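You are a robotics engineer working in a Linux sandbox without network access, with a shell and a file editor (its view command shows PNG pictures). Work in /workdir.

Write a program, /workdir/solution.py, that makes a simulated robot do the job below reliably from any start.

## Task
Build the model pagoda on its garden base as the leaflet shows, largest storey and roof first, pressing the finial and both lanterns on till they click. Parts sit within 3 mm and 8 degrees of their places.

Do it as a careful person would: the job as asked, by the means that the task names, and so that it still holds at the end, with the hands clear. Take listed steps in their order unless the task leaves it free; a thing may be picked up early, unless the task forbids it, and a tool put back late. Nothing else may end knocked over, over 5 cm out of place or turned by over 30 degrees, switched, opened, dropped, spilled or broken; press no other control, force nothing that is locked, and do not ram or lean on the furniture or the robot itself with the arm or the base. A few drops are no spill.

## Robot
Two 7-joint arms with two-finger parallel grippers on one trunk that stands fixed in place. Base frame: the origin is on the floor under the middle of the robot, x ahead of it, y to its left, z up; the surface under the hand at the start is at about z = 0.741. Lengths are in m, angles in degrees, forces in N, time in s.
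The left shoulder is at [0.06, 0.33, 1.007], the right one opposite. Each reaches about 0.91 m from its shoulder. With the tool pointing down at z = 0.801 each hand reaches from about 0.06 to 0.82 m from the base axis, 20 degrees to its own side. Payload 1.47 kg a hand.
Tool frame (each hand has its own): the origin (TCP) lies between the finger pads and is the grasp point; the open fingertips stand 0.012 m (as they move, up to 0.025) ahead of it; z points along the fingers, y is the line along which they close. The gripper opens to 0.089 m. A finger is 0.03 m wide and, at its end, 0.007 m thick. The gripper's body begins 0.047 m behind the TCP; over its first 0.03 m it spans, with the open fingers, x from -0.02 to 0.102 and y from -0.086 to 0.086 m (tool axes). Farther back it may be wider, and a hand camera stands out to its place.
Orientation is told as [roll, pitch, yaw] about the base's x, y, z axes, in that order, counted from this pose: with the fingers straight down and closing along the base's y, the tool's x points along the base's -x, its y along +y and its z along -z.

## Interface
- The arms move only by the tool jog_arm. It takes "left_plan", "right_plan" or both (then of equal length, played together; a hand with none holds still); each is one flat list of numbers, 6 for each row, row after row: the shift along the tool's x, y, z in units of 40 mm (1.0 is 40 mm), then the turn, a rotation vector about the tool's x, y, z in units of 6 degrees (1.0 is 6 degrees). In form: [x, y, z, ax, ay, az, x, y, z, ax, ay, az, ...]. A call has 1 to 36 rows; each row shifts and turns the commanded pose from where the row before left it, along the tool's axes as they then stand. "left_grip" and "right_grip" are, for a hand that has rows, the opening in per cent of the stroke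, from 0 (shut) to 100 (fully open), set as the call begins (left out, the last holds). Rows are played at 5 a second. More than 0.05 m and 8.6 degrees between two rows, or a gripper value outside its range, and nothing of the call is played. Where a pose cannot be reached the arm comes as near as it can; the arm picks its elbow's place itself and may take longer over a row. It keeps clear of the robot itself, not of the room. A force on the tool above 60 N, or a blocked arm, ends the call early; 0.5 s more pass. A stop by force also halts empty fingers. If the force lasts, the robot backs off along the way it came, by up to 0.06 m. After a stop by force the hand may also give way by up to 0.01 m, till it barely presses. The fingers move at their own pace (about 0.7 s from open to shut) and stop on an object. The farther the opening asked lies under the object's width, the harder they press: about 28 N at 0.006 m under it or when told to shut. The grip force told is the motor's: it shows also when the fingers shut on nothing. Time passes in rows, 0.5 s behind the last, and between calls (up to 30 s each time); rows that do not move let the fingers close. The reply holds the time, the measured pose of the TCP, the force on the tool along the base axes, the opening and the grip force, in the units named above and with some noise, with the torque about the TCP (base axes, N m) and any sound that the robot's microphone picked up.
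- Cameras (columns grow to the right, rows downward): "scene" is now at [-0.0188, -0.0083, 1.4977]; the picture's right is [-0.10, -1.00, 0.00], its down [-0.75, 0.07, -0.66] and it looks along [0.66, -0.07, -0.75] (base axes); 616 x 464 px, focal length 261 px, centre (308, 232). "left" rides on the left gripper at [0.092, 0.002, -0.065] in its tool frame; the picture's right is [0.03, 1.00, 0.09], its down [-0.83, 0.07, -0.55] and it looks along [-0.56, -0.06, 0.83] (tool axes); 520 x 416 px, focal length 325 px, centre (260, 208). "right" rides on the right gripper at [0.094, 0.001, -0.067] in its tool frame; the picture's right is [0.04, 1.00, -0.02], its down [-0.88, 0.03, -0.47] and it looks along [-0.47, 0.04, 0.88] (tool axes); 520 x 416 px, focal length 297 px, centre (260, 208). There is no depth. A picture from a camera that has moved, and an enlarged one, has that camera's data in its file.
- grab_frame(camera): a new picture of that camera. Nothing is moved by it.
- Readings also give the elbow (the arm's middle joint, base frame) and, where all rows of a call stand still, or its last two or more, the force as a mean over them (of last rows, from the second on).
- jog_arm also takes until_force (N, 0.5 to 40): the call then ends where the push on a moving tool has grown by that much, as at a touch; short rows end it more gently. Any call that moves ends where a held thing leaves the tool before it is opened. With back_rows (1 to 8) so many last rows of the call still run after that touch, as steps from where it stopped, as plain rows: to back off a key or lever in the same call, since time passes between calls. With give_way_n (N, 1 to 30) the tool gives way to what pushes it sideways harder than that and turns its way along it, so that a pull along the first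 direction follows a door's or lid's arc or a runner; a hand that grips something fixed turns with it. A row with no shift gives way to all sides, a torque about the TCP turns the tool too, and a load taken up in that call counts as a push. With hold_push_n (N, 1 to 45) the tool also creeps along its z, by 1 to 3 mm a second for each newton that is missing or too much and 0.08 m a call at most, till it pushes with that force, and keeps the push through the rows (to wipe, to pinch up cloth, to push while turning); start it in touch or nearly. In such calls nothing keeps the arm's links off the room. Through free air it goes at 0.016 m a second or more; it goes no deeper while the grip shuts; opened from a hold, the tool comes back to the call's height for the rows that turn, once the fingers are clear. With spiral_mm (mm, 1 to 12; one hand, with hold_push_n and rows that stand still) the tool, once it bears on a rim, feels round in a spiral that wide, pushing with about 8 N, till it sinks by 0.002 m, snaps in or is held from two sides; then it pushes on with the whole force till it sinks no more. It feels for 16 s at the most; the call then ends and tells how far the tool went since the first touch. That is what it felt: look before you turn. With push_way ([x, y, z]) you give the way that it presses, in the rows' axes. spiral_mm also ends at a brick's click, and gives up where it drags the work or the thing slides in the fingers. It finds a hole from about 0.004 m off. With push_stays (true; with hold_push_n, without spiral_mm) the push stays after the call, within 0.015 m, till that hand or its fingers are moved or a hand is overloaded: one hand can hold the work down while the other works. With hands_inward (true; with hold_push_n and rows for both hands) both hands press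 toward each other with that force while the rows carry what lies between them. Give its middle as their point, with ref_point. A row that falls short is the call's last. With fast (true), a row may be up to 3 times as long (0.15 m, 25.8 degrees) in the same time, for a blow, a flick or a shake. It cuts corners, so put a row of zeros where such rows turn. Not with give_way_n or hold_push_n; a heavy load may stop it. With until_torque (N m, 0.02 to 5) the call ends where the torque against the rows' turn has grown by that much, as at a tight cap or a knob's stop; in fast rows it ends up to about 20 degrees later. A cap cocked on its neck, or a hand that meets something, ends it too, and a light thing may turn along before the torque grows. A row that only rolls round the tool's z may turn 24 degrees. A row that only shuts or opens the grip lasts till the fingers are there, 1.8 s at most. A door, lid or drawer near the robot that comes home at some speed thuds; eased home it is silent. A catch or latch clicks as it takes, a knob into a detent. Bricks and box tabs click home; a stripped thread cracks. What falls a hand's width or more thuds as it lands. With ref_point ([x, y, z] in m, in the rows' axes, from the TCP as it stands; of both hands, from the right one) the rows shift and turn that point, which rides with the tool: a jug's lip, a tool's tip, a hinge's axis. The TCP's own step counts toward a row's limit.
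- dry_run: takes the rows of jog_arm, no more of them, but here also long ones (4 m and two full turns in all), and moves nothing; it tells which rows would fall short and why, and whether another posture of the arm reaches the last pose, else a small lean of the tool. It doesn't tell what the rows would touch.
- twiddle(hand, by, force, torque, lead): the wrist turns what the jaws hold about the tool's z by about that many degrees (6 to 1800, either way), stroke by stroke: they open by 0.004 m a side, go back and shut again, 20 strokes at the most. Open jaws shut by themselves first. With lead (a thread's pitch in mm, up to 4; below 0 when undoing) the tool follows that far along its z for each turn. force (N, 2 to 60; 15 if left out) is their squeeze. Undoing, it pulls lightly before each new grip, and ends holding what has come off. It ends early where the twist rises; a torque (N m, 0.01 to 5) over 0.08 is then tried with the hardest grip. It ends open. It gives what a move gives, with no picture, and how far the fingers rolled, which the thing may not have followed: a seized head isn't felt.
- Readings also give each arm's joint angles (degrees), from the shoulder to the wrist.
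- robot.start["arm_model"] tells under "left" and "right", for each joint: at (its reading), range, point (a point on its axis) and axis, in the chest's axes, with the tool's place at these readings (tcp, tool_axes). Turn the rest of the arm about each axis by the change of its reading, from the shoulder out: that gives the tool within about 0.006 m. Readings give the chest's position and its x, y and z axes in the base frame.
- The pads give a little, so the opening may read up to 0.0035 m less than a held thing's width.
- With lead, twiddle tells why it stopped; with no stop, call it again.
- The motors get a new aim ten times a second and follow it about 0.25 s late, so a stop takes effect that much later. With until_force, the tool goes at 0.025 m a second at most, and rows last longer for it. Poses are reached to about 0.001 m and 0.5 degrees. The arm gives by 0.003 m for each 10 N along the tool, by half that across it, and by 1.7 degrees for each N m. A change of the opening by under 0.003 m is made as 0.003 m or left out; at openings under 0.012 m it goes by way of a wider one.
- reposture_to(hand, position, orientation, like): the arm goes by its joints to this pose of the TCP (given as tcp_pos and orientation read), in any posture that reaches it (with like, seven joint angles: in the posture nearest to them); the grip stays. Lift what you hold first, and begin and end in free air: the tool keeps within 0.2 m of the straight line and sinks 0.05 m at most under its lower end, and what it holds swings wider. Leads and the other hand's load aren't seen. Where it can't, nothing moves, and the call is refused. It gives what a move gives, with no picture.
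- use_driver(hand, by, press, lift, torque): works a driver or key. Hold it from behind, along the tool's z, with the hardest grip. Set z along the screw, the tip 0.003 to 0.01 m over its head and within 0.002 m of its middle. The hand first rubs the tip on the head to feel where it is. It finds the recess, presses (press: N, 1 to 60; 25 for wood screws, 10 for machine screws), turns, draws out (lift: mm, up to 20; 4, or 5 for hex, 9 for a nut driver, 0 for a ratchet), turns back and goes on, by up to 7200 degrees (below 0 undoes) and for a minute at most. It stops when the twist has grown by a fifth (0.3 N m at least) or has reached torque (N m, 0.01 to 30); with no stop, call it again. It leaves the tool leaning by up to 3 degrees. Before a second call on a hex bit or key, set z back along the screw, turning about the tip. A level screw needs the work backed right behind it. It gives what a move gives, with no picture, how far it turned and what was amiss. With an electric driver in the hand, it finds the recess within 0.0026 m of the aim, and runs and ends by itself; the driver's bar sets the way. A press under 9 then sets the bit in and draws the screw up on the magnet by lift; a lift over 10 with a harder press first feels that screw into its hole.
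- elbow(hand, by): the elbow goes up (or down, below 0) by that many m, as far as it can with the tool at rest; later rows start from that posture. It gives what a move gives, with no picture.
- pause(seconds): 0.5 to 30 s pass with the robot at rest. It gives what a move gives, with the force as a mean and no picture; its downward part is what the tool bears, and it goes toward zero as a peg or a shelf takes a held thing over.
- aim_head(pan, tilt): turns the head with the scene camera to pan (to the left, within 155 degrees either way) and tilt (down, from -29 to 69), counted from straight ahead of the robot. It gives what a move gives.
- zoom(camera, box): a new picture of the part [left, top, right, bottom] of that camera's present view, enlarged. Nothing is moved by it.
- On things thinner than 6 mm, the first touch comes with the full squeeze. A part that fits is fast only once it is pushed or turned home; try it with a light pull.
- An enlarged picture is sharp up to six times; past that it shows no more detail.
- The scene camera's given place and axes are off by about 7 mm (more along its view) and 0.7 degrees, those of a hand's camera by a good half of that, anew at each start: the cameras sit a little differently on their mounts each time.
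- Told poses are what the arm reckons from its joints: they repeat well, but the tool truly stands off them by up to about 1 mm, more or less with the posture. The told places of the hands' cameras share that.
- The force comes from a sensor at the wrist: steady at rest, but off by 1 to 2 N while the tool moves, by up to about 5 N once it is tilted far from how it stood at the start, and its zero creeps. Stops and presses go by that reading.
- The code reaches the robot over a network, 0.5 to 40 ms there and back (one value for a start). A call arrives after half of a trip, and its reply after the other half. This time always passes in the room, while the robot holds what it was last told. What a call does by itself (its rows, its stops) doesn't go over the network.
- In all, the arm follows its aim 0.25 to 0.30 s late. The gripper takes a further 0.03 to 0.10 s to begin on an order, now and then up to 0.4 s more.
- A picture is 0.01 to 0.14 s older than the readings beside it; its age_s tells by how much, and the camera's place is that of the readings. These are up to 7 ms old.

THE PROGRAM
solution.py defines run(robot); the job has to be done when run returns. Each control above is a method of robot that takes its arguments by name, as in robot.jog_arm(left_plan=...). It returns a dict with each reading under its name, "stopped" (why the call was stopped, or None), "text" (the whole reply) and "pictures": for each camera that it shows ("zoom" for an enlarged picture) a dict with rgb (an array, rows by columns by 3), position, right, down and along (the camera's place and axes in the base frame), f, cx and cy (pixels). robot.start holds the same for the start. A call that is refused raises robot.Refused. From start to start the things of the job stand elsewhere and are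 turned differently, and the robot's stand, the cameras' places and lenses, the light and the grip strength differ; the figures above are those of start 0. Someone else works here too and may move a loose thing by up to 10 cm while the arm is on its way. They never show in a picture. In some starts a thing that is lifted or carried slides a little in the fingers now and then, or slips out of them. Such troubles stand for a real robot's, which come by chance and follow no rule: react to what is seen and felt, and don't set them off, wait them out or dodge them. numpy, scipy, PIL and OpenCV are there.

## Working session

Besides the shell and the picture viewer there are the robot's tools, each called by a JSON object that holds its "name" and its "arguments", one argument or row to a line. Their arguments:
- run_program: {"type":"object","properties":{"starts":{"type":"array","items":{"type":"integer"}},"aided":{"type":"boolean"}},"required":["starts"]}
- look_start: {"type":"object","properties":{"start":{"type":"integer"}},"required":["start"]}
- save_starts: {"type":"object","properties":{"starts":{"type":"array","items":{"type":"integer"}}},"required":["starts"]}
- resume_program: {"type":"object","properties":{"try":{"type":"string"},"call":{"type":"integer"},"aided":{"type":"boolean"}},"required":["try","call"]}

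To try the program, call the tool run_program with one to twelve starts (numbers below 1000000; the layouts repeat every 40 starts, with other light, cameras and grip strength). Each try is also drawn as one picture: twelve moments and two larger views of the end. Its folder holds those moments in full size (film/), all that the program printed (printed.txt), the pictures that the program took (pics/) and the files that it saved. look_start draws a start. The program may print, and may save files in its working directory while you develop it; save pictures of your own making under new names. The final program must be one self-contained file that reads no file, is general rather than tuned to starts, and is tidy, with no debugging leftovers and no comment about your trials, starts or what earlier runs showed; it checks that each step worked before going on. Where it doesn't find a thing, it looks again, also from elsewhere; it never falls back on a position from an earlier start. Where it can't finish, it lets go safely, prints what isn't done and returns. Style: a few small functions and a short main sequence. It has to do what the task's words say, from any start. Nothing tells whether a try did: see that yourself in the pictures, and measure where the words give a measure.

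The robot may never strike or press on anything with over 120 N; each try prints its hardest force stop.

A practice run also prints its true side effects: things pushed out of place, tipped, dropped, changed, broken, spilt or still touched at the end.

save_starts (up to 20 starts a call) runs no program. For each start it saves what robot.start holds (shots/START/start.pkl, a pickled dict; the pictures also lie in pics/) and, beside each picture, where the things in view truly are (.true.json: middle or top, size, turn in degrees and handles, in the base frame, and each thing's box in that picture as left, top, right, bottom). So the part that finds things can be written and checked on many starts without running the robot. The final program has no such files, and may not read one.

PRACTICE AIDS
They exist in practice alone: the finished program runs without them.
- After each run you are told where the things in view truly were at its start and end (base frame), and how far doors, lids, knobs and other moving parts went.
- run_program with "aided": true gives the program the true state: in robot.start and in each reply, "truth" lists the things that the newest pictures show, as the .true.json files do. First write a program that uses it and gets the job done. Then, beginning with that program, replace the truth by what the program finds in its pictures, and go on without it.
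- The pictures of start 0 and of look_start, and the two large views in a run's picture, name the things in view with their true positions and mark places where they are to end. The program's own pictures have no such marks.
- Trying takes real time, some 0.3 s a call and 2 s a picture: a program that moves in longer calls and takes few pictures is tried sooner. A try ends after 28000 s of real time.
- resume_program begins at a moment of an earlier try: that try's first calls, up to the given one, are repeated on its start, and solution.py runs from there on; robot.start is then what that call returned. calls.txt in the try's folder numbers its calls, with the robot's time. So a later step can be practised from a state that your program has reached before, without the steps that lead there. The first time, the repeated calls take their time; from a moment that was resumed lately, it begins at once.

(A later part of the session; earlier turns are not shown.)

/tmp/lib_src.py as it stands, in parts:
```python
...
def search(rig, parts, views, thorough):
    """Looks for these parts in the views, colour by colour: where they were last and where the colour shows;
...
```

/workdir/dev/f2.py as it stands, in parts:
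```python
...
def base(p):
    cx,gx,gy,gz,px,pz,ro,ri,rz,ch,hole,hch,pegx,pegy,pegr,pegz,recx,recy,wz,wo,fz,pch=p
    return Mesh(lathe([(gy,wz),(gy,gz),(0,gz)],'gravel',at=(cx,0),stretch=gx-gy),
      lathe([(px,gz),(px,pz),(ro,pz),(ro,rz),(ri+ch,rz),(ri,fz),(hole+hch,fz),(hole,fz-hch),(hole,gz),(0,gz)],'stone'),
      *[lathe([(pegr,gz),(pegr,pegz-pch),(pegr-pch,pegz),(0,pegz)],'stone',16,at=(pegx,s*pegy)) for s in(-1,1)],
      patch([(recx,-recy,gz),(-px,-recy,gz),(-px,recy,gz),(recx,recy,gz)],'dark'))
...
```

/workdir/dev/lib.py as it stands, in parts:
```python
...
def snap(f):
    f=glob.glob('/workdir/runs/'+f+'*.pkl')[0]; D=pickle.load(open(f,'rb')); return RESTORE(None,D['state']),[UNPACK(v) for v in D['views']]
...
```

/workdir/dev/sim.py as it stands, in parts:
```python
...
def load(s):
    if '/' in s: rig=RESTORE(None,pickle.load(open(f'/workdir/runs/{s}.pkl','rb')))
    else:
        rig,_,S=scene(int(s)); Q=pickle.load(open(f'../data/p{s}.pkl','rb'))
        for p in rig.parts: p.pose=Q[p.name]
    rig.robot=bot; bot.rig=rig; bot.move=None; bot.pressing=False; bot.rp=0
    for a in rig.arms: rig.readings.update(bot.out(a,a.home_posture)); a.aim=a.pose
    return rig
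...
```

View /workdir/pics/m.png

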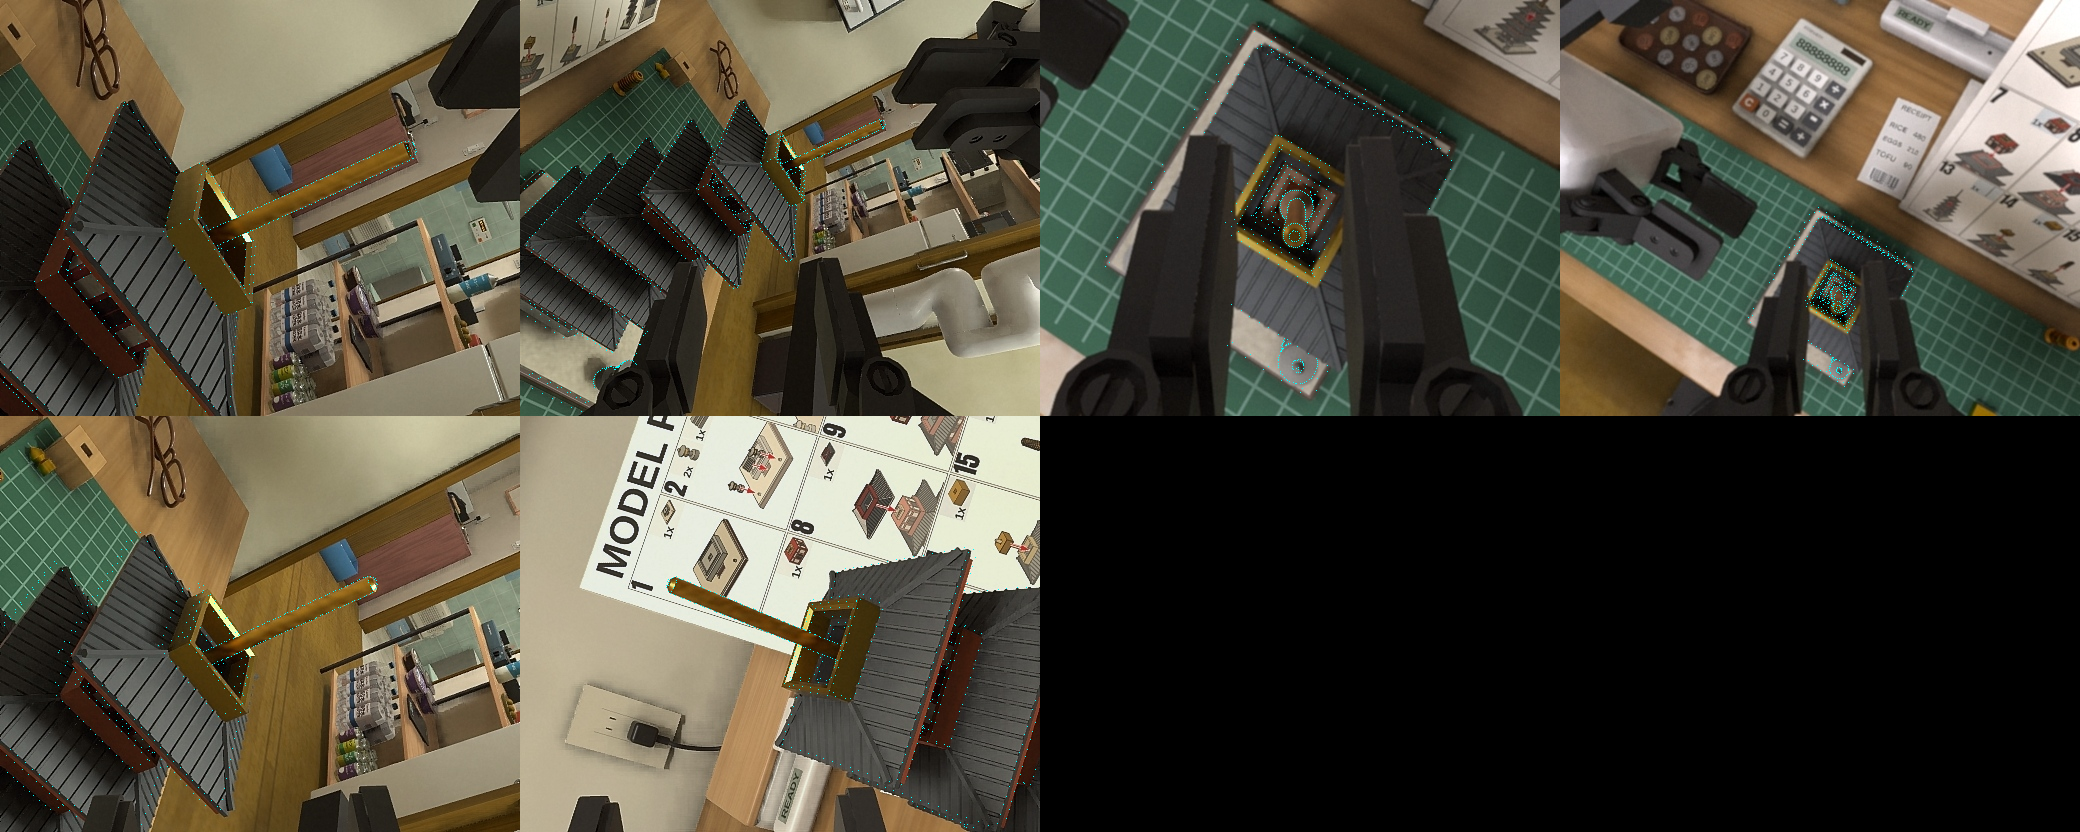

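```bash
cd /workdir && cat src/b_shapes.py && ls shots | wc -l
```

```text
# ---------------------------------------------------------------- the kit (mm at nominal size, from each foot up)

ROUND = 30


def leaning(*degrees):
    return tuple(turn("y", lean) for lean in degrees)


@dataclass
class Shape:
    pieces: list
    boxes: list
    colour: str = "any"
    period: int = 360           # it looks the same after a turn by so many degrees
    bands: tuple = ()           # where it can be gripped: (width, length, lowest, highest[, frame])
    seat: float = 0.0           # the height at which it bears the next part
    entry: float = 0.0          # how far above the seat that part first meets it
    rests: tuple = leaning(0)   # the attitudes in which it can rest


def tiers(*steps):
    """Stacked square boxes, each given by its half width and its top."""
    return [box(half, half, (low, high)) for (half, high), (_, low) in zip(steps, ((0, 0),) + steps)]


def storey(half, height):
    top = height + 5.85
    walls = lathe([(5.25, 0), (half - 0.8, 0), (half, 0.8), (half, height), (9.35, height), (9.35, top - 1.2),
                   (8.15, top), (6.45, top), (5.25, top - 1.2), (5.25, 0)], ["orange"] * 4 + ["wood"] * 4 + ["any"])
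    columns, rows = ((-0.843, -0.414), (-0.3, 0.3), (0.414, 0.843)), ((0.752, 0.928), (0.194, 0.667), (0.119, 0.66))
    panels = [(*columns[k], *rows[0], "white") for k in range(3)] + [(*columns[k], *rows[1], "white") for k in (0, 2)]
    painted = [patch(apply(turn("z", side), np.array([(1, a, c), (1, b, c), (1, b, d), (1, a, d)])
                           * (half + 0.08, half, height)), colour)
               for a, b, c, d, colour in panels + [(*columns[1], *rows[2], "any")] for side in range(0, 360, 90)]
    return Shape([walls, *painted], tiers((half, height), (9.35, top)), "orange", 90,
                 ((2 * half, 2 * half, 0, height),), height, 5.9, leaning(0, 90))


def roof(eave, held, colour):
    rim, inner = held + 3.5, held + 0.45
    profile = [(9.7, 0), (eave - 0.3, 0), (eave, 3.2), (rim, 11.7), (rim, 20.15), (inner + 1.2, 20.15), (inner, 18.9),
               (inner, 11.5), (9.7, 11.5), (9.7, 0)]
    colours = ["any", "any", "slate"] + [colour] * 4 + ["slate", "any"]
    return Shape([lathe(profile, colours)], tiers((eave, 8), ((eave + rim) / 2, 11.2), (rim, 20.15)), "slate", 90,
                 ((2 * rim, 2 * rim, 11.7, 20.15),), 11.5, 8.65)


def stair():
    side = [(10.56, 0.8), (-10.56, 0.8), (-10.56, 5.7), (-5.25, 5.7), (-5.25, 9.6), (0, 9.6), (0, 13.4), (10.56, 13.4)]
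    steps = ([(x, y, z) for x, z in side for y in (-14.4, 14.4)],
             [[i + 1, i, (i + 2) % 16, (i + 3) % 16] for i in range(0, 16, 2)], ["stone"] * 8, False)
    flanks = [patch([(a, 14.4 * s, 0), (b, 14.4 * s, 0), (b, 14.4 * s, z), (a, 14.4 * s, z)][::-s], "stone", True)
              for s in (-1, 1) for (a, z), (b, _) in zip(side[2::2], side[3::2])]
    return Shape([steps, *flanks], [box(10.6, 14.4, (0, 13.4))], "stone", 360,
                 ((28.8, 16, 0, 11), (21.1, 28, 1, 5.7, turn("z", 90))),
                 rests=(*leaning(0, 90, 180, 216), turn("x", 90), turn("x", -90)))


def lantern():
    profile = [(3.1, 0), (8.65, 0), (8.65, 7.7), (4.3, 9.6), (4.3, 16.3), (7.7, 18.25), (7.7, 20.2), (5.8, 20.2),
               (5.8, 26.85), (10.1, 26.85), (10.1, 28.35), (2.9, 32.65), (2.9, 34.55), (0.55, 37.5), (0, 37.5)]
    return Shape([lathe(profile, ["stone"] * 7 + ["any"] + ["stone"] * 6, 20)], tiers((9.2, 31), (3, 37.5)),
                 "stone", ROUND, ((20.2, 0, 26, 29), (17.3, 0, 0, 7.7)), rests=leaning(0, 86))


def block():
    profile = [(4, 0), (10.75, 0), (11.52, 0.8), (11.52, 11.55), (2.8, 11.55), (2.8, 1.1), (4, 0)]
    return Shape([lathe(profile, "gold")], tiers((11.52, 11.55)), "gold", 90, ((23.05, 23, 0, 11.5),), 11.55,
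                 rests=leaning(0, 90))


def ringed_spire():
    profile = [(2.8, 0), (8.65, 0), (8.65, 1.9), (4.5, 5.75), (4.5, 8), (7.85, 8), (7.85, 9.45), (6.3, 34.9),
               (6.3, 36.3), (4.5, 36.3), (4.5, 38.4), (2.8, 38.4), (2.8, 0)]
    colours = ["gold"] * 5 + ["any", "gold", "any"] + ["gold"] * 3 + ["any"]
    return Shape([lathe(profile, colours, 20)], tiers((8.65, 5), (7.4, 30), (6.2, 36.3), (4.5, 38.4)), "gold", ROUND,
                 ((14.4, 0, 8, 36),), 38.4, rests=leaning(0, 94))


def finial():
    profile = [(2.8, 0), (6.7, 0), (6.7, 8.65), (3.85, 10.55), (6.5, 14.4), (5.75, 18.25), (3.2, 21.2), (0.6, 24), (0, 24)]
    return Shape([lathe(profile, "gold", 20)], tiers((6.7, 20), (4, 24)), "gold", ROUND, ((13.4, 0, 0, 8.65),), rests=leaning(0, 92))


def pillar():
    profile = [(0, 0), (3.6, 0), (4.8, 1.5), (4.8, 202.2), (2.4, 202.2), (2.4, 261.7), (1.1, 263.2), (0, 263.2)]
    return Shape([lathe(profile, ["wood"] * 4 + ["gold"] * 3, 20)], tiers((4.8, 202.2), (2.4, 263.2)), "gold", ROUND,
                 ((4.8, 0, 225, 262),), rests=leaning(0, 90))


def holder():
    return Shape([lathe([(19, 0), (19, 28), (5.6, 28), (5.6, 0)], "wood")], [box(20, 22, (0, 28))], "wood", 90)


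def garden_base():
    rounding = [(67.3 + 1.9 * np.cos(a), 8.3 + 1.9 * np.sin(a)) for a in np.radians([0, 30, 60, 90])]
    ground = lathe([(69.2, 1.5), *rounding, (65.25, 10.2), (65.25, 13.44), (0, 13.44)], ["any"] * 6 + ["gravel"],
                   at=(-21.1, 0), stretch=12.45)
    plinth = lathe([(36.46, 13.44), (36.46, 24.96), (29.76, 24.96), (29.76, 28.85), (26.5, 28.85), (25.45, 27.85),
                    (25.45, 24.96), (6.5, 24.96), (5.24, 23.75), (5.24, 13.44)], ["stone"] * 8 + ["any"])
    pegs = [lathe([(2.82, 13.44), (2.82, 18.25), (1.8, 19.2), (0, 19.2)], "any", 16, (-81.5, y)) for y in (-48, 48)]
    recess = patch([(-58.65, -14.9, 13.5), (-35, -14.9, 13.5), (-35, 14.9, 13.5), (-58.65, 14.9, 13.5)], "any")
    boxes = [box((-102.5, 60.3), 69, (0, 13.44)), box(36.5, 36.5, (0, 25)), box(30, 30, (0, 28.9)),
             box((-85, -78), (45, 51), (0, 19.2)), box((-85, -78), (-51, -45), (0, 19.2))]
    return Shape([ground, plinth, *pegs, recess], boxes, "gravel", 360, (), 24.96, 3.9)


def cutting_mat():
    top = patch([(-114, -421, 0), (114, -421, 0), (114, 421, 0), (-114, 421, 0)], "any")
    return Shape([top], [box(114.5, 424, (-50, 0))])


def surroundings():
    """The desk, the leaflet and room for the desk's other things, counted from the garden base."""
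    boxes = [box((-200, 460), 900, (-700, -7)), box((-460, -200), 900, (-700, -35)),
             shift(0.1035, 0, -0.007) @ turn("y", 26) @ box((0, 150), (-495, -15), (-20, 310)),
             box((100, 190), (-60, 900), (-7, 22)), box((190, 460), 900, (-7, 150)), box((390, 460), 900, (0, 900)),
             box((-45, 90), (475, 900), (-7, 80)), box((-30, 80), (500, 900), (-7, 115)),
             box((-140, 190), (-900, -550), (-7, 40)),
             box((-460, 460), (-900, -780), (-700, 900)), box((-200, 460), (-900, -630), (220, 900))]
    return Shape([patch([(-200, -900, -7), (460, -900, -7), (460, 900, -7), (-200, 900, -7)], "any")], boxes)


def unexplored():
    """Room for the loose parts while none has been found."""
    return np.array([box(200, 550, (0, 55)), box((-10, 90), (-440, -330), (0, 290))])


def kit():
    """The parts in the leaflet's order."""
    halves, heights = (24.96, 22.56, 20.16, 17.76, 15.36, 11.52), (32.64, 25.92, 25.92, 25.92, 25.92)
    shapes = {"left lantern": lantern(), "right lantern": lantern(), "stair": stair()}
    for k in range(5):
        shapes[f"storey {k + 1}"] = storey(halves[k], heights[k])
        shapes[f"roof {k + 1}"] = roof(49.9 - 3.84 * k, halves[k + 1], "red" if k < 4 else "gold")
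    return {**shapes, "pillar": pillar(), "spire block": block(), "ringed spire": ringed_spire(), "finial": finial()}


class Thing:
    """A shape at its true size, and where it is."""

    def __init__(self, name, shape, scale=1.0, pose=None):
        self.name, self.shape, self.pose, self.mm = name, shape, pose, scale * MM
        self.mesh = Mesh(shape.pieces, self.mm)
        self.boxes = np.diag([scale, scale, scale, 1]) @ np.array(shape.boxes)
        self.middle = (self.mesh.low + self.mesh.high) / 2
        self.radius = np.linalg.norm(self.mesh.points - self.middle, axis=1).max()
        self.long = bool(self.mesh.high[2] > 0.1)

    def centre(self):
        return apply(self.pose, self.middle)

    def points(self):
        return apply(self.pose, self.mesh.points)

    def faces(self):
        return self.points()[self.mesh.faces]

    def top(self):
        return apply(self.pose, UP * self.mesh.high)

    def handle(self):
        """Centre and radius of the thing, or of its upper end if it is long."""
        return (self.top() - 0.035 * self.pose[:3, 2], 0.04) if self.long else (self.centre(), self.radius)

    def at(self, pose):
        twin = copy.copy(self)
        twin.pose = pose
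        return twin
46
```

```bash
cd /workdir && cat src/i_plan.py
```

```text
# ---------------------------------------------------------------- where parts go and how to hold them

HOVER = 25 * MM
AWKWARD, HARD = 6, 8      # costs of a move


@dataclass
class Place:
    """Where a part is to go."""
    support: Thing
    offset: np.ndarray      # the part's pose in the support's frame
    entry: float = 0.0      # how far above that it first meets anything
    guide: Thing = None     # what it meets there, if not the support
    clicks: bool = False
    drop: float = 0.0       # how far above its seat it is let go
    slant: float = 0.0      # how much its way down leans toward the front

    def pose(self, height=0.0):
        pose = level(self.support.pose) @ shift(-self.slant * max(0, height - self.entry), 0, height) @ self.offset
        if self.guide:
            pose[:2, 3] += (self.guide.top() - pose[:3, 3])[:2] * np.clip(height / self.entry, 0, 1)
        return pose


def places(rig):
    """The place of each part in the model."""
    base, mm = rig.base, rig.base.mm
    left, right, steps, *tower, pole, cap, spire, tip = rig.parts
    return {left: Place(base, shift(-81.5 * mm, 48 * mm, 13.44 * mm), 5.8 * mm, clicks=True, drop=1.5 * mm),
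            right: Place(base, shift(-81.5 * mm, -48 * mm, 13.44 * mm), 5.8 * mm, clicks=True, drop=1.5 * mm),
            steps: Place(base, shift(-47.6 * mm, 0, 9.1 * mm), 3.6 * mm, drop=1 * mm, slant=0.13),
            **{part: Place(below, shift(z=below.shape.seat * mm), below.shape.entry * mm)
               for below, part in zip([base] + tower, tower)},
            pole: Place(base, shift(z=13.44 * mm), 209 * mm, tower[-2], drop=1.5 * mm),
            cap: Place(tower[-1], shift(z=tower[-1].shape.seat * mm), 57.8 * mm, pole, drop=7.5 * mm),
            spire: Place(cap, shift(z=cap.shape.seat * mm), 46.3 * mm, pole, drop=1 * mm),
            tip: Place(spire, shift(z=(spire.shape.seat + 2) * mm), 5.9 * mm, pole, clicks=True, drop=2 * mm)}


def shallowness(inset):
    """The cost of a hold that reaches only so far in from the pads' edges: a slight slide would end it."""
    return np.interp(inset / MM, (2, 9), (1, 0))


class Grips:
    """The ways to hold a part: tool poses in its frame, by turn about its axis and by kind of grip."""

    def __init__(self, part):
        self.part, self.turns, kinds = part, np.arange(0, 360, min(part.shape.period, 180)), []
        for group, (band, pitch) in enumerate(itertools.product(part.shape.bands, range(-120, 121, 10))):
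            width, length, low, high = np.array(band[:4]) * part.mm
            spots = np.stack(np.meshgrid(np.linspace(-0.47, 0.47, 15) * length, 0,
                                         np.linspace(-0.47, 0.47, 15) * (high - low)), -1).reshape(-1, 3)
            side, _, ahead = apply(inverse(attitude(0, pitch)), spots).T
            middle = (band[4:] or [np.eye(4)])[0] @ shift(z=(low + high) / 2)
            pads = max(1, max(length, 12 * MM) * (high - low) / (30 * 12 * MM ** 2))
            for aside, depth in itertools.product(np.arange(-12, 13, 4) * MM, np.r_[-8:0:2, 0:6, 6:19:2] * MM):
                inset = np.minimum(depth - ahead, 15 * MM - np.abs(side - aside))
                cover = np.clip(inset / (3 * MM) - 0.25, 0, 1)
                if cover.max() > 0.5 and cover.mean() * pads > 0.04:
                    weakness = 0.4 / min(cover.mean() * pads, 1) ** 0.8 + abs(cover @ spots[:, 0]) / cover.sum() / 0.01
                    weakness += abs(aside) / 0.05 + ((pitch - 10) / 100) ** 2 + shallowness(inset.max())
                    tool = middle @ attitude(0, pitch) @ shift(aside, 0, depth - fingertips(width))
                    kinds.append((tool, width, weakness, group))
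        hands = np.array([tool @ hand_boxes(width + 4 * MM) for tool, width, _, _ in kinds])
        kinds = itertools.compress(kinds, clearances(hands, part.boxes, MM).min(1) > 0.3 * MM)
        tools, self.widths, self.weakness, groups = map(np.array, zip(*kinds))
        self.tools = np.array([turn("z", degrees) @ tools for degrees in self.turns])
        _, self.leaders, self.groups = np.unique(groups, return_index=True, return_inverse=True)

    def costs(self, rig, pose, rise):
        """How ill each arm, turn and kind of grip suits the part at this pose and up to so far above it."""
        tools, fixed = pose @ self.tools, rig.obstacles([self.part])
        leaders = tools[:, self.leaders].reshape(-1, 4, 4)
        costs = np.array([(arm.effort(leaders, fixed) + arm.effort(shift(z=rise) @ leaders, fixed)) / 2
                          for arm in rig.arms]).reshape(2, len(tools), -1)[..., self.groups]
        turns, kinds = np.nonzero(np.isfinite(costs).any(0))
        costs[:, turns, kinds] += crowding(tools[turns, kinds], self.widths[kinds], 2.5 * MM, fixed)
        return costs


def backed_off(tools, distance):
    """Tool poses after rising so far, at first with the fingers sliding along what lies between them."""
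    slide, tools = unit(UP - tools[..., 2:3, 1] * tools[..., :3, 1]), tools.copy()
    tools[..., :3, 3] += UP * distance + (slide - UP) * min(distance, 15 * MM)
    return tools


def gaps_on_the_way(tools, widths, gap, fixed):
    """How near each obstacle is to the hand on its way down to each pose, with the fingers on a part or opened by a gap."""
    hands = np.array([np.concatenate([hand_boxes(round(width + 2 * more, 4)), hand_boxes(round(width, 4))[:2]])
                      for width, more, _ in np.broadcast(widths, gap, tools[:, 0, 0])]).reshape(-1, 18, 4, 4)
    gaps = np.full((len(tools), len(fixed)), 10 * MM)
    for rise, spare in np.array([(0, 0), (12, 0), (30, 4), (60, 4)]) * MM:
        free = gaps.min(1) > -2 * MM
        moving = backed_off(tools[free], rise)[:, None] @ hands[free]
        gaps[free] = np.minimum(gaps[free], clearances(moving, fixed, 10 * MM + spare) - spare)
    return gaps


def crowding(tools, widths, gap, fixed):
    gaps = gaps_on_the_way(tools, widths, gap, fixed)
    return np.where(gaps.min(1) < 0.3 * MM, np.inf, 1.5 * ((1 - gaps / (10 * MM)) ** 4).sum(1))


@dataclass
class Move:
    """A part's way from where it lies to a place."""
    cost: float
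    part: Thing
    arm: Arm
    tool: np.ndarray        # in the part's frame
    width: float
    place: Place = None
    push: np.ndarray = None


def cheapest(moves):
    return min(moves, key=lambda move: move.cost, default=Move(np.inf, None, None, None, 0))


def best_move(rig, grips, pose, taking, leaving, place):
    """The cheapest grip that serves for both taking a part from a pose and leaving it at a place."""
    turns = grips.turns - grips.turns[:, None]
    unlike = np.where(turns % grips.part.shape.period, np.inf, 0)[..., None]
    moves = []
    for arm, costs in zip(rig.arms, taking[:, :, None] + leaving[:, None] + unlike + grips.weakness):
        take, leave, kind = np.unravel_index(np.argsort(costs, axis=None)[:150], costs.shape)
        ends = np.r_[shift(z=2 * HOVER) @ pose @ grips.tools[take, kind],
                     place.pose(place.entry + HOVER) @ grips.tools[leave, kind]]
        costs = costs[take, leave, kind] + 0.1 * arm.effort(ends, rig.obstacles(rig.parts)).reshape(2, -1).sum(0)
        k = costs.argmin()
        moves.append(Move(costs[k], grips.part, arm, grips.tools[take[k], kind[k]], grips.widths[kind[k]],
                          replace(place, offset=place.offset @ turn("z", turns[take[k], leave[k]]))))
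    return cheapest(moves)


def free_spots(rig, part, shunned=()):
    """Up to three spots of the mat, in its frame, where a part has room to rest."""
    spots = np.stack(np.meshgrid(np.arange(-0.08, 0.081, 0.02), np.arange(-0.34, 0.341, 0.02), 0), -1).reshape(-1, 3)
    posts = np.array([rig.mat.pose @ frame(spot) @ box(1, 1, (5, 100)) for spot in spots])[:, None]
    room = clearances(posts, np.array([*rig.obstacles(rig.things[:2]), *shunned]), 0.09).min(1) - np.abs(spots) @ (0.1, 0.03, 0)
    for _ in range(3):
        spot = spots[room.argmax()]
        if room.max() > 0.8 * part.radius:
            yield spot
        room[np.linalg.norm(spots - spot, axis=1) < 0.08] = -1


def plan(rig, part, place):
    """The next move toward getting a part to its place: straight there, or by way of the mat and a better grip."""
    grips = Grips(part)
    taking, leaving = grips.costs(rig, part.pose, 2 * HOVER), grips.costs(rig, place.pose(place.drop), place.entry + HOVER)
    moves = [best_move(rig, grips, part.pose, taking, leaving, place)]
    DBG('  plan', part.name, moves[0].cost, (taking + grips.weakness).min((1, 2)), (leaving + grips.weakness).min((1, 2)))
    if moves[0].cost > AWKWARD and np.isfinite(taking).any() and not part.long:
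        for spot, rest in itertools.product(free_spots(rig, part), part.shape.rests[:2]):
            for yaw in unlike_yaws(part, rest, 90):
                stop = Place(rig.mat, resting(part, spot, yaw, rest))
                resting_there = grips.costs(rig, stop.pose(), 2 * HOVER)
                moves.append(best_move(rig, grips, part.pose, taking, resting_there, stop))
                moves[-1].cost += best_move(rig, grips, stop.pose(), resting_there, leaving, place).cost
                DBG('  via', stop.pose(), moves[-1].cost)
    return cheapest(moves)


def plan_press(rig, part):
    """How the edges of the fingers, a little apart, can bear on both sides of a part's point."""
    width, fixed = 6.5 * part.mm, rig.obstacles([part])
    ways = list(itertools.product(range(0, 360, 15), (0, 90, -90), (0, 10, -10, 20, -20)))
    tools = np.array([frame(part.top()) @ attitude(heading, tilt + lean)
                      @ shift(15 * MM * np.sign(tilt), 0, 12 * MM * bool(tilt) - fingertips(width))
                      for heading, tilt, lean in ways])
    costs = [arm.effort(tools, fixed) + arm.effort(shift(z=2 * HOVER) @ tools, fixed) for arm in rig.arms]
    costs += crowding(shift(z=-6 * MM) @ tools, width, 0, fixed) + np.abs(ways) @ (0, 0.003, 0.05)
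    arm, k = np.unravel_index(costs.argmin(), costs.shape)
    DBG('  press plan', arm, ways[k], costs.min())
    if np.isinf(costs.min()):
        raise Trouble(f"there is no room to press the {part.name}")
    return Move(costs.min(), part, rig.arms[arm], inverse(part.pose) @ tools[k], width)
```

```bash
cd /workdir && ls shots | tr '\n' ' '; ls shots/33 shots/33/pics; python3 - <<'E'
import json,glob
rows=[]
for s in range(40):
    T={}
    for f in glob.glob(f'shots/{s}/pics/*.true.json')+glob.glob(f'shots/{s}/*.true.json'):
        d=json.load(open(f))
        for t in (d if isinstance(d,list) else d.get('things',[])):
            T.setdefault(t['name'],t)
    if s==33: print([ (k,v.get('size')) for k,v in T.items() if 'pillar' in k or 'garden' in k or 'spire' in k or 'finial' in k or 'stair' in k or 'stand' in k])
    p=[v for k,v in T.items() if 'pillar' in k and 'hold' not in k and 'stand' not in k]; b=[v for k,v in T.items() if 'garden' in k]
    if p and b: rows.append((max(b[0]['size'])*1000,max(p[0]['size'])*1000,s))
for r in sorted(rows): print(r, round(r[1]/r[0],4))
E
grep -h -i "scale" runs/036_start*/dbg.txt | cut -c1-150 | head -30
```

```text
0 1 10 1000 11 12 13 14 15 16 17 18 19 2 20 21 22 23 24 25 26 27 28 29 3 30 31 32 33 34 35 36 37 38 39 4 40 41 42 5 5003 6 7 8 80 9 shots/33:
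pics
start.pkl

shots/33/pics:
000_left.json
000_left.png
000_left.true.json
000_right.json
000_right.png
000_right.true.json
000_scene.json
000_scene.png
000_scene.true.json
[('heart pillar', [0.009, 0.009, 0.256]), ('spire block', [0.022, 0.022, 0.011]), ('ringed spire', [0.017, 0.017, 0.037]), ('stone stair', [0.028, 0.02, 0.013]), ('spire finial', [0.013, 0.013, 0.023])]
```

```bash
cd /workdir && python3 - <<'E'
import json,glob,sys
rows={}
for s in range(40):
    T=[]
    for f in glob.glob(f'shots/{s}/pics/*.true.json')+glob.glob(f'shots/{s}/*.true.json'):
        d=json.load(open(f))
        T+=(d if isinstance(d,list) else d.get('things',[]))
    p=[v for v in T if v['name']=='heart pillar']; r=[max(v['size']) for v in T if 'roof' in v['name']]
    if p and r: rows[s]=(max(r)*1000,max(p[0]['size'])*1000)
print(sorted((v,k) for k,v in rows.items()))
sys.path.insert(0,'dev')
import os; os.chdir('dev')
from lib import *
for run in sorted(glob.glob('../runs/03[36]_start*')):
    f=sorted(glob.glob(run+'/s0*_inspect_*.pkl'))[0]
    rig,V=snap(f[8:-4]); s=int(run[-2:])
    print(s, round(rig.base.mm*1000,4), rows.get(s), round(263.2*rig.base.mm*1000,1))
E
cat src/f_setup.py
```

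```text
[((96.0, 254.0), 24), ((96.0, 255.0), 11), ((96.0, 255.0), 35), ((97.0, 255.0), 30), ((97.0, 256.0), 33), ((97.0, 257.0), 7), ((97.0, 257.0), 13), ((97.0, 258.0), 1), ((98.0, 258.0), 6), ((98.0, 259.0), 5), ((98.0, 259.0), 20), ((98.0, 260.0), 38), ((99.0, 262.0), 23), ((99.0, 263.0), 10), ((99.0, 263.0), 15), ((100.0, 264.0), 0), ((100.0, 264.0), 8), ((100.0, 264.0), 9), ((100.0, 264.0), 16), ((100.0, 264.0), 32), ((100.0, 265.0), 4), ((100.0, 266.0), 12), ((101.0, 266.0), 17), ((101.0, 266.0), 19), ((101.0, 267.0), 29), ((101.0, 267.0), 36), ((101.0, 268.0), 21), ((101.0, 268.0), 34), ((102.0, 269.0), 28), ((102.0, 270.0), 31), ((102.0, 271.0), 2), ((102.0, 271.0), 27), ((103.0, 271.0), 3), ((103.0, 271.0), 18), ((103.0, 273.0), 22), ((103.0, 274.0), 37), ((104.0, 274.0), 39)]
# ---------------------------------------------------------------- finding the work and truing the cameras

DESK_HEIGHT = 0.748
MAT_MIDDLE = -40.5


def plan_view(view, pose, x, y, step):
    """The view's colours on a grid in the x-y plane of a pose, with the grid's points."""
    grid = np.stack(np.meshgrid(np.arange(*x, step), np.arange(*y, step), [0.0], indexing="ij"), -1)[:, :, 0]
    points = apply(pose, grid)
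    pixels = view.project(points)
    return sample(cv2.blur(view.rgb, (3, 3)), pixels) * view.inside(pixels)[..., None], points


def mat_guess(view):
    """The greenest oblong of the mat's size at desk height, and the share of it that is green."""
    best = (0.0, None)
    for yaw in range(-20, 21):
        level = shift(0.55, 0, DESK_HEIGHT) @ turn("z", yaw)
        rgb, points = plan_view(view, level, (-0.4, 0.45), (-0.8, 0.8), 5 * MM)
        share = cv2.blur(cv2.blur(np.float32(greenish(rgb)), (163, 45)), (9, 5))
        if share.max() > best[0]:
            best = (share.max(), frame(points.reshape(-1, 3)[share.argmax()], level[:3, :3]))
    return best


def balance(camera, view, base):
    """Notes how the plinth's grey compares with the mat's green in this camera, unless a shadow lies on either."""
    spots = [(x, y, 24.8) for x in (-20, -15, -10, 10, 15, 20) for y in range(-20, 21, 5)]
    grey = np.median(sample(view.rgb, view.project(apply(base.pose, np.array(spots) * base.mm))), 0)
    if 1.15 < grey[1] / camera.green[1] < 1.8:
        camera.grey_by_green = (camera.grey_by_green + 2 * grey / camera.green) / 3


def spot_base(base, view, reach, yaws):
    """Where one view shows the garden base near its present pose, and how surely; a coarse search, then a fine one."""
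    fine = []
    for depth, size, reach, yaws in ((0.12, 1.5 * MM, reach, yaws), (0.06, 0.7 * MM, 6 * MM, (-0.7, 0, 0.7))):
        sight = base.centre() - view.pose[:3, 3]
        rough = [match(base, [view], [frame(sight * farther) @ about(base, turn("z", yaw)) for yaw in yaws],
                       ball(reach, size), size) for farther in np.linspace(-depth, depth, 13)]
        for found in (base.at(pose) for _, pose in sorted(rough, key=first)[-3:]):
            fit([(found, found.pose, (10, 10, 10, 0.5, 0.5, 3))], [view])
            fine.append((certainty(found, [view]), found.pose))
        base = base.at(max(fine, key=first)[1])
    return max(fine, key=first)


def find_base(rig):
    """The garden base as the head camera sees it."""
    base = Thing("garden base", garden_base())
    for pan in (0, 25, -25):
        rig.call("aim_head", pan=pan, tilt=49)
        whole = rig.head.whole()
        share, mat = mat_guess(whole)
        if share > 0.3:
            base.pose = mat @ shift(-MAT_MIDDLE * MM)
            view = rig.head.close_up(whole, base.centre(), 0.17)
            score, pose = spot_base(base, view, 0.06, range(-6, 7, 2))
            if score > 0.25:
                balance(rig.head, view, base.at(pose))
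                base.pose = frame(view.on_level(view.project(pose[:3, 3]), DESK_HEIGHT)) @ turn("z", bearing(pose[:3, 0]))
                return base, (rig.head, view, pose)
    raise Trouble("the garden base is not to be seen")


def views_of_base(arm, base):
    """Close-ups of the base from five unlike attitudes, each with the pose at which it shows the base."""
    centre, looks, used = base.centre(), [], [arm.pose]
    poses = [arm.looking_at(centre, attitude(arm.outward(centre) + heading, tilt) @ turn("z", roll), distance)
             for distance in (0.21, 0.25, 0.29) for heading in (0, -40, 40) for tilt in (0, 20, 40, 60)
             for roll in (0, -40, 40, -80, 80)]
    poses = arm.within_reach(poses)
    while poses and len(looks) < 5 and len(used) < 8:
        used.append(max(poses, key=lambda pose: round(min(apart(pose, old)[1] for old in used))))
        arm.travel(used[-1])
        view = arm.camera.close_up(arm.camera.whole(), centre, 0.09)
        score, pose = spot_base(base, view, 0.04, (-2, 0, 2))
        DBG('base', arm.hand, used[-1], arm.reading("joint angles"), score, pose)
        if score > 0.25:
            base = base.at(pose)
            balance(arm.camera, view, base)
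            looks.append((arm.camera, view, pose))
    if len(looks) < 4:
        raise Trouble(f"the {arm.hand} camera does not see the garden base well")
    return looks


def calibrate(base, looks):
    """Finds how the cameras truly sit, together with the base's pose and the kit's scale."""
    cameras = list(dict.fromkeys(camera for camera, _, _ in looks))
    eyes, start = [view.pose for _, view, _ in looks], level(looks[-1][2])
    spreads = np.r_[0.05, [0.03] * 3, 0.001, 0.001, 0.05, ([0.005] * 3 + [0.01] * 3) * len(cameras),
                    ([0.0005] * 3 + [0.001] * 3) * len(looks)]

    def arrange(x):
        base.pose = start @ twist(x[1:7])
        for k, camera in enumerate(cameras):
            camera.correction = twist(x[7 + 6 * k:])
        for (camera, view, _), eye, offset in zip(looks, eyes, x[-6 * len(looks):].reshape(-1, 6)):
            view.pose = eye @ camera.correction @ twist(offset)
            view.pose[:3, 3] = base.pose[:3, 3] + (view.pose[:3, 3] - base.pose[:3, 3]) / (1 + x[0])

    x, sightings = np.zeros(len(spreads)), []
    for _, view, pose in looks:
        base.pose = pose
        sightings.append(Sighting(view, base, (), 0.7 * MM))
    for tolerance in (100, 10, 1):
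        x = adjust(arrange, x, spreads, sightings, tolerance)
    for reach in (2.0, 1.5, 1.0, 0.7, 0.5):
        sightings = [Sighting(view, base, (), reach * MM) for _, view, _ in looks]
        x = adjust(arrange, x, spreads, sightings)
    DBG('calib', 1 + x[0], base.pose, x[7:25] * 1000, np.abs(x[25:].reshape(-1, 6)).max(0) * 1000, [s.clear.mean() for s in sightings], [np.median(np.abs(s.misses())) for s in sightings])
    if min(sighting.clear.mean() for sighting in sightings) < 0.3:
        raise Trouble("the cameras do not agree on the garden base")
    return 1 + x[0]


def furnish(rig, pose, scale):
    """Notes the garden base, what stands round it, and its parts, whose places are not known yet."""
    rig.base = Thing("garden base", garden_base(), scale, pose)
    rig.mat = Thing("mat", cutting_mat(), scale, pose @ shift(MAT_MIDDLE * scale * MM))
    rig.holder = Thing("holder", holder(), scale, pose @ shift(36.3 * scale * MM, -388.3 * scale * MM))
    rig.parts = [Thing(name, shape, scale) for name, shape in kit().items()]
    rig.things = [Thing("desk", surroundings(), 1.0, pose), rig.mat, rig.holder, rig.base, *rig.parts]


def get_ready(rig):
    """Raises both hands, finds the garden base and trues the cameras on it."""
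    for camera in (rig.head, *(arm.camera for arm in rig.arms)):
        camera.correction = np.eye(4)
    for arm in rig.arms:
        arm.slide(shift(z=max(0, arm.home[2, 3] - arm.pose[2, 3])) @ arm.pose, 30 * MM)
    for arm in rig.arms:
        arm.reposture(arm.home, arm.home_posture)
    base, *looks = find_base(rig)
    furnish(rig, base.pose, 1.0)
    for arm in rig.arms:
        looks += views_of_base(arm, base)
        arm.retire()
    scale = calibrate(base, looks)
    furnish(rig, base.pose, scale)Traceback (most recent call last):
  File "<stdin>", line 15, in <module>
IndexError: list index out of range
```

```bash
cd /workdir && python3 - <<'E'
import json,glob,sys,re
rows={}
for s in range(40):
    T=[]
    for f in glob.glob(f'shots/{s}/pics/*.true.json'):
        d=json.load(open(f))
        T+=(d if isinstance(d,list) else d.get('things',[]))
    p=[v for v in T if v['name']=='heart pillar']
    if p: rows[s]=max(p[0]['size'])*1000
for run in sorted(glob.glob('runs/03[036]_start*')):
    s=int(run.split('start')[1]); L=open(run+'/dbg.txt').read()
    m=re.search(r'calib ([\d.]+)',L)
    if not m: continue
    k=float(m.group(1))
    i=L.find('move pillar'); w=re.findall(r'watch ([\d.]+) off \[([^\]]*)\]',L[i:L.find('=====',i)])[:4] if i>0 else []
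    print(run[5:], k, rows.get(s), round(264*k,1), [x[1].split()[2] for x in w])
E
```

```text
033_start14 0.996 None 262.9 []
033_start15 0.994 263.0 262.4 ['23.41', '5.55', '1.02']
033_start16 1.004 264.0 265.1 []
033_start17 1.012 266.0 267.2 ['26.90', '5.34', '0.51']
033_start19 1.008 266.0 266.1 ['25.20', '5.14', '0.77']
033_start20 0.973 259.0 256.9 ['21.82', '5.36', '1.75']
033_start21 1.019 268.0 269.0 ['26.57', '3.79', '0.71']
033_start22 1.028 273.0 271.4 ['16.74', '5.65', '4.56', '4.67']
033_start24 0.959 254.0 253.2 ['23.99', '5.32', '4.77', '-0.11']
033_start25 0.974 None 257.1 []
033_start26 1.014 None 267.7 []
033_start27 1.024 271.0 270.3 []
036_start14 0.997 None 263.2 ['25.66', '5.42', '1.04']
036_start16 1.002 264.0 264.5 ['25.27', '5.40', '2.67']
036_start20 0.971 259.0 256.3 ['21.85', '5.16', '1.82']
036_start25 0.976 None 257.7 ['14.68', '4.47', '0.87']
036_start26 1.014 None 267.7 ['23.83', '4.76', '3.05']
036_start27 1.022 271.0 269.8 ['21.67', '4.86', '1.17']
036_start28 1.024 269.0 270.3 ['25.39', '4.75', '1.13']
036_start30 0.968 255.0 255.6 ['24.46', '4.86', '0.82']
036_start32 1.001 264.0 264.3 ['25.47', '4.93', '1.91']
036_start33 0.96 256.0 253.4 ['20.99', '5.15', '2.69', '20.51']
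036_start34 1.022 268.0 269.8 ['26.43', '10.66', '10.06', '9.01']
036_start35 0.971 255.0 256.3 ['26.87', '5.30', '2.14']
```

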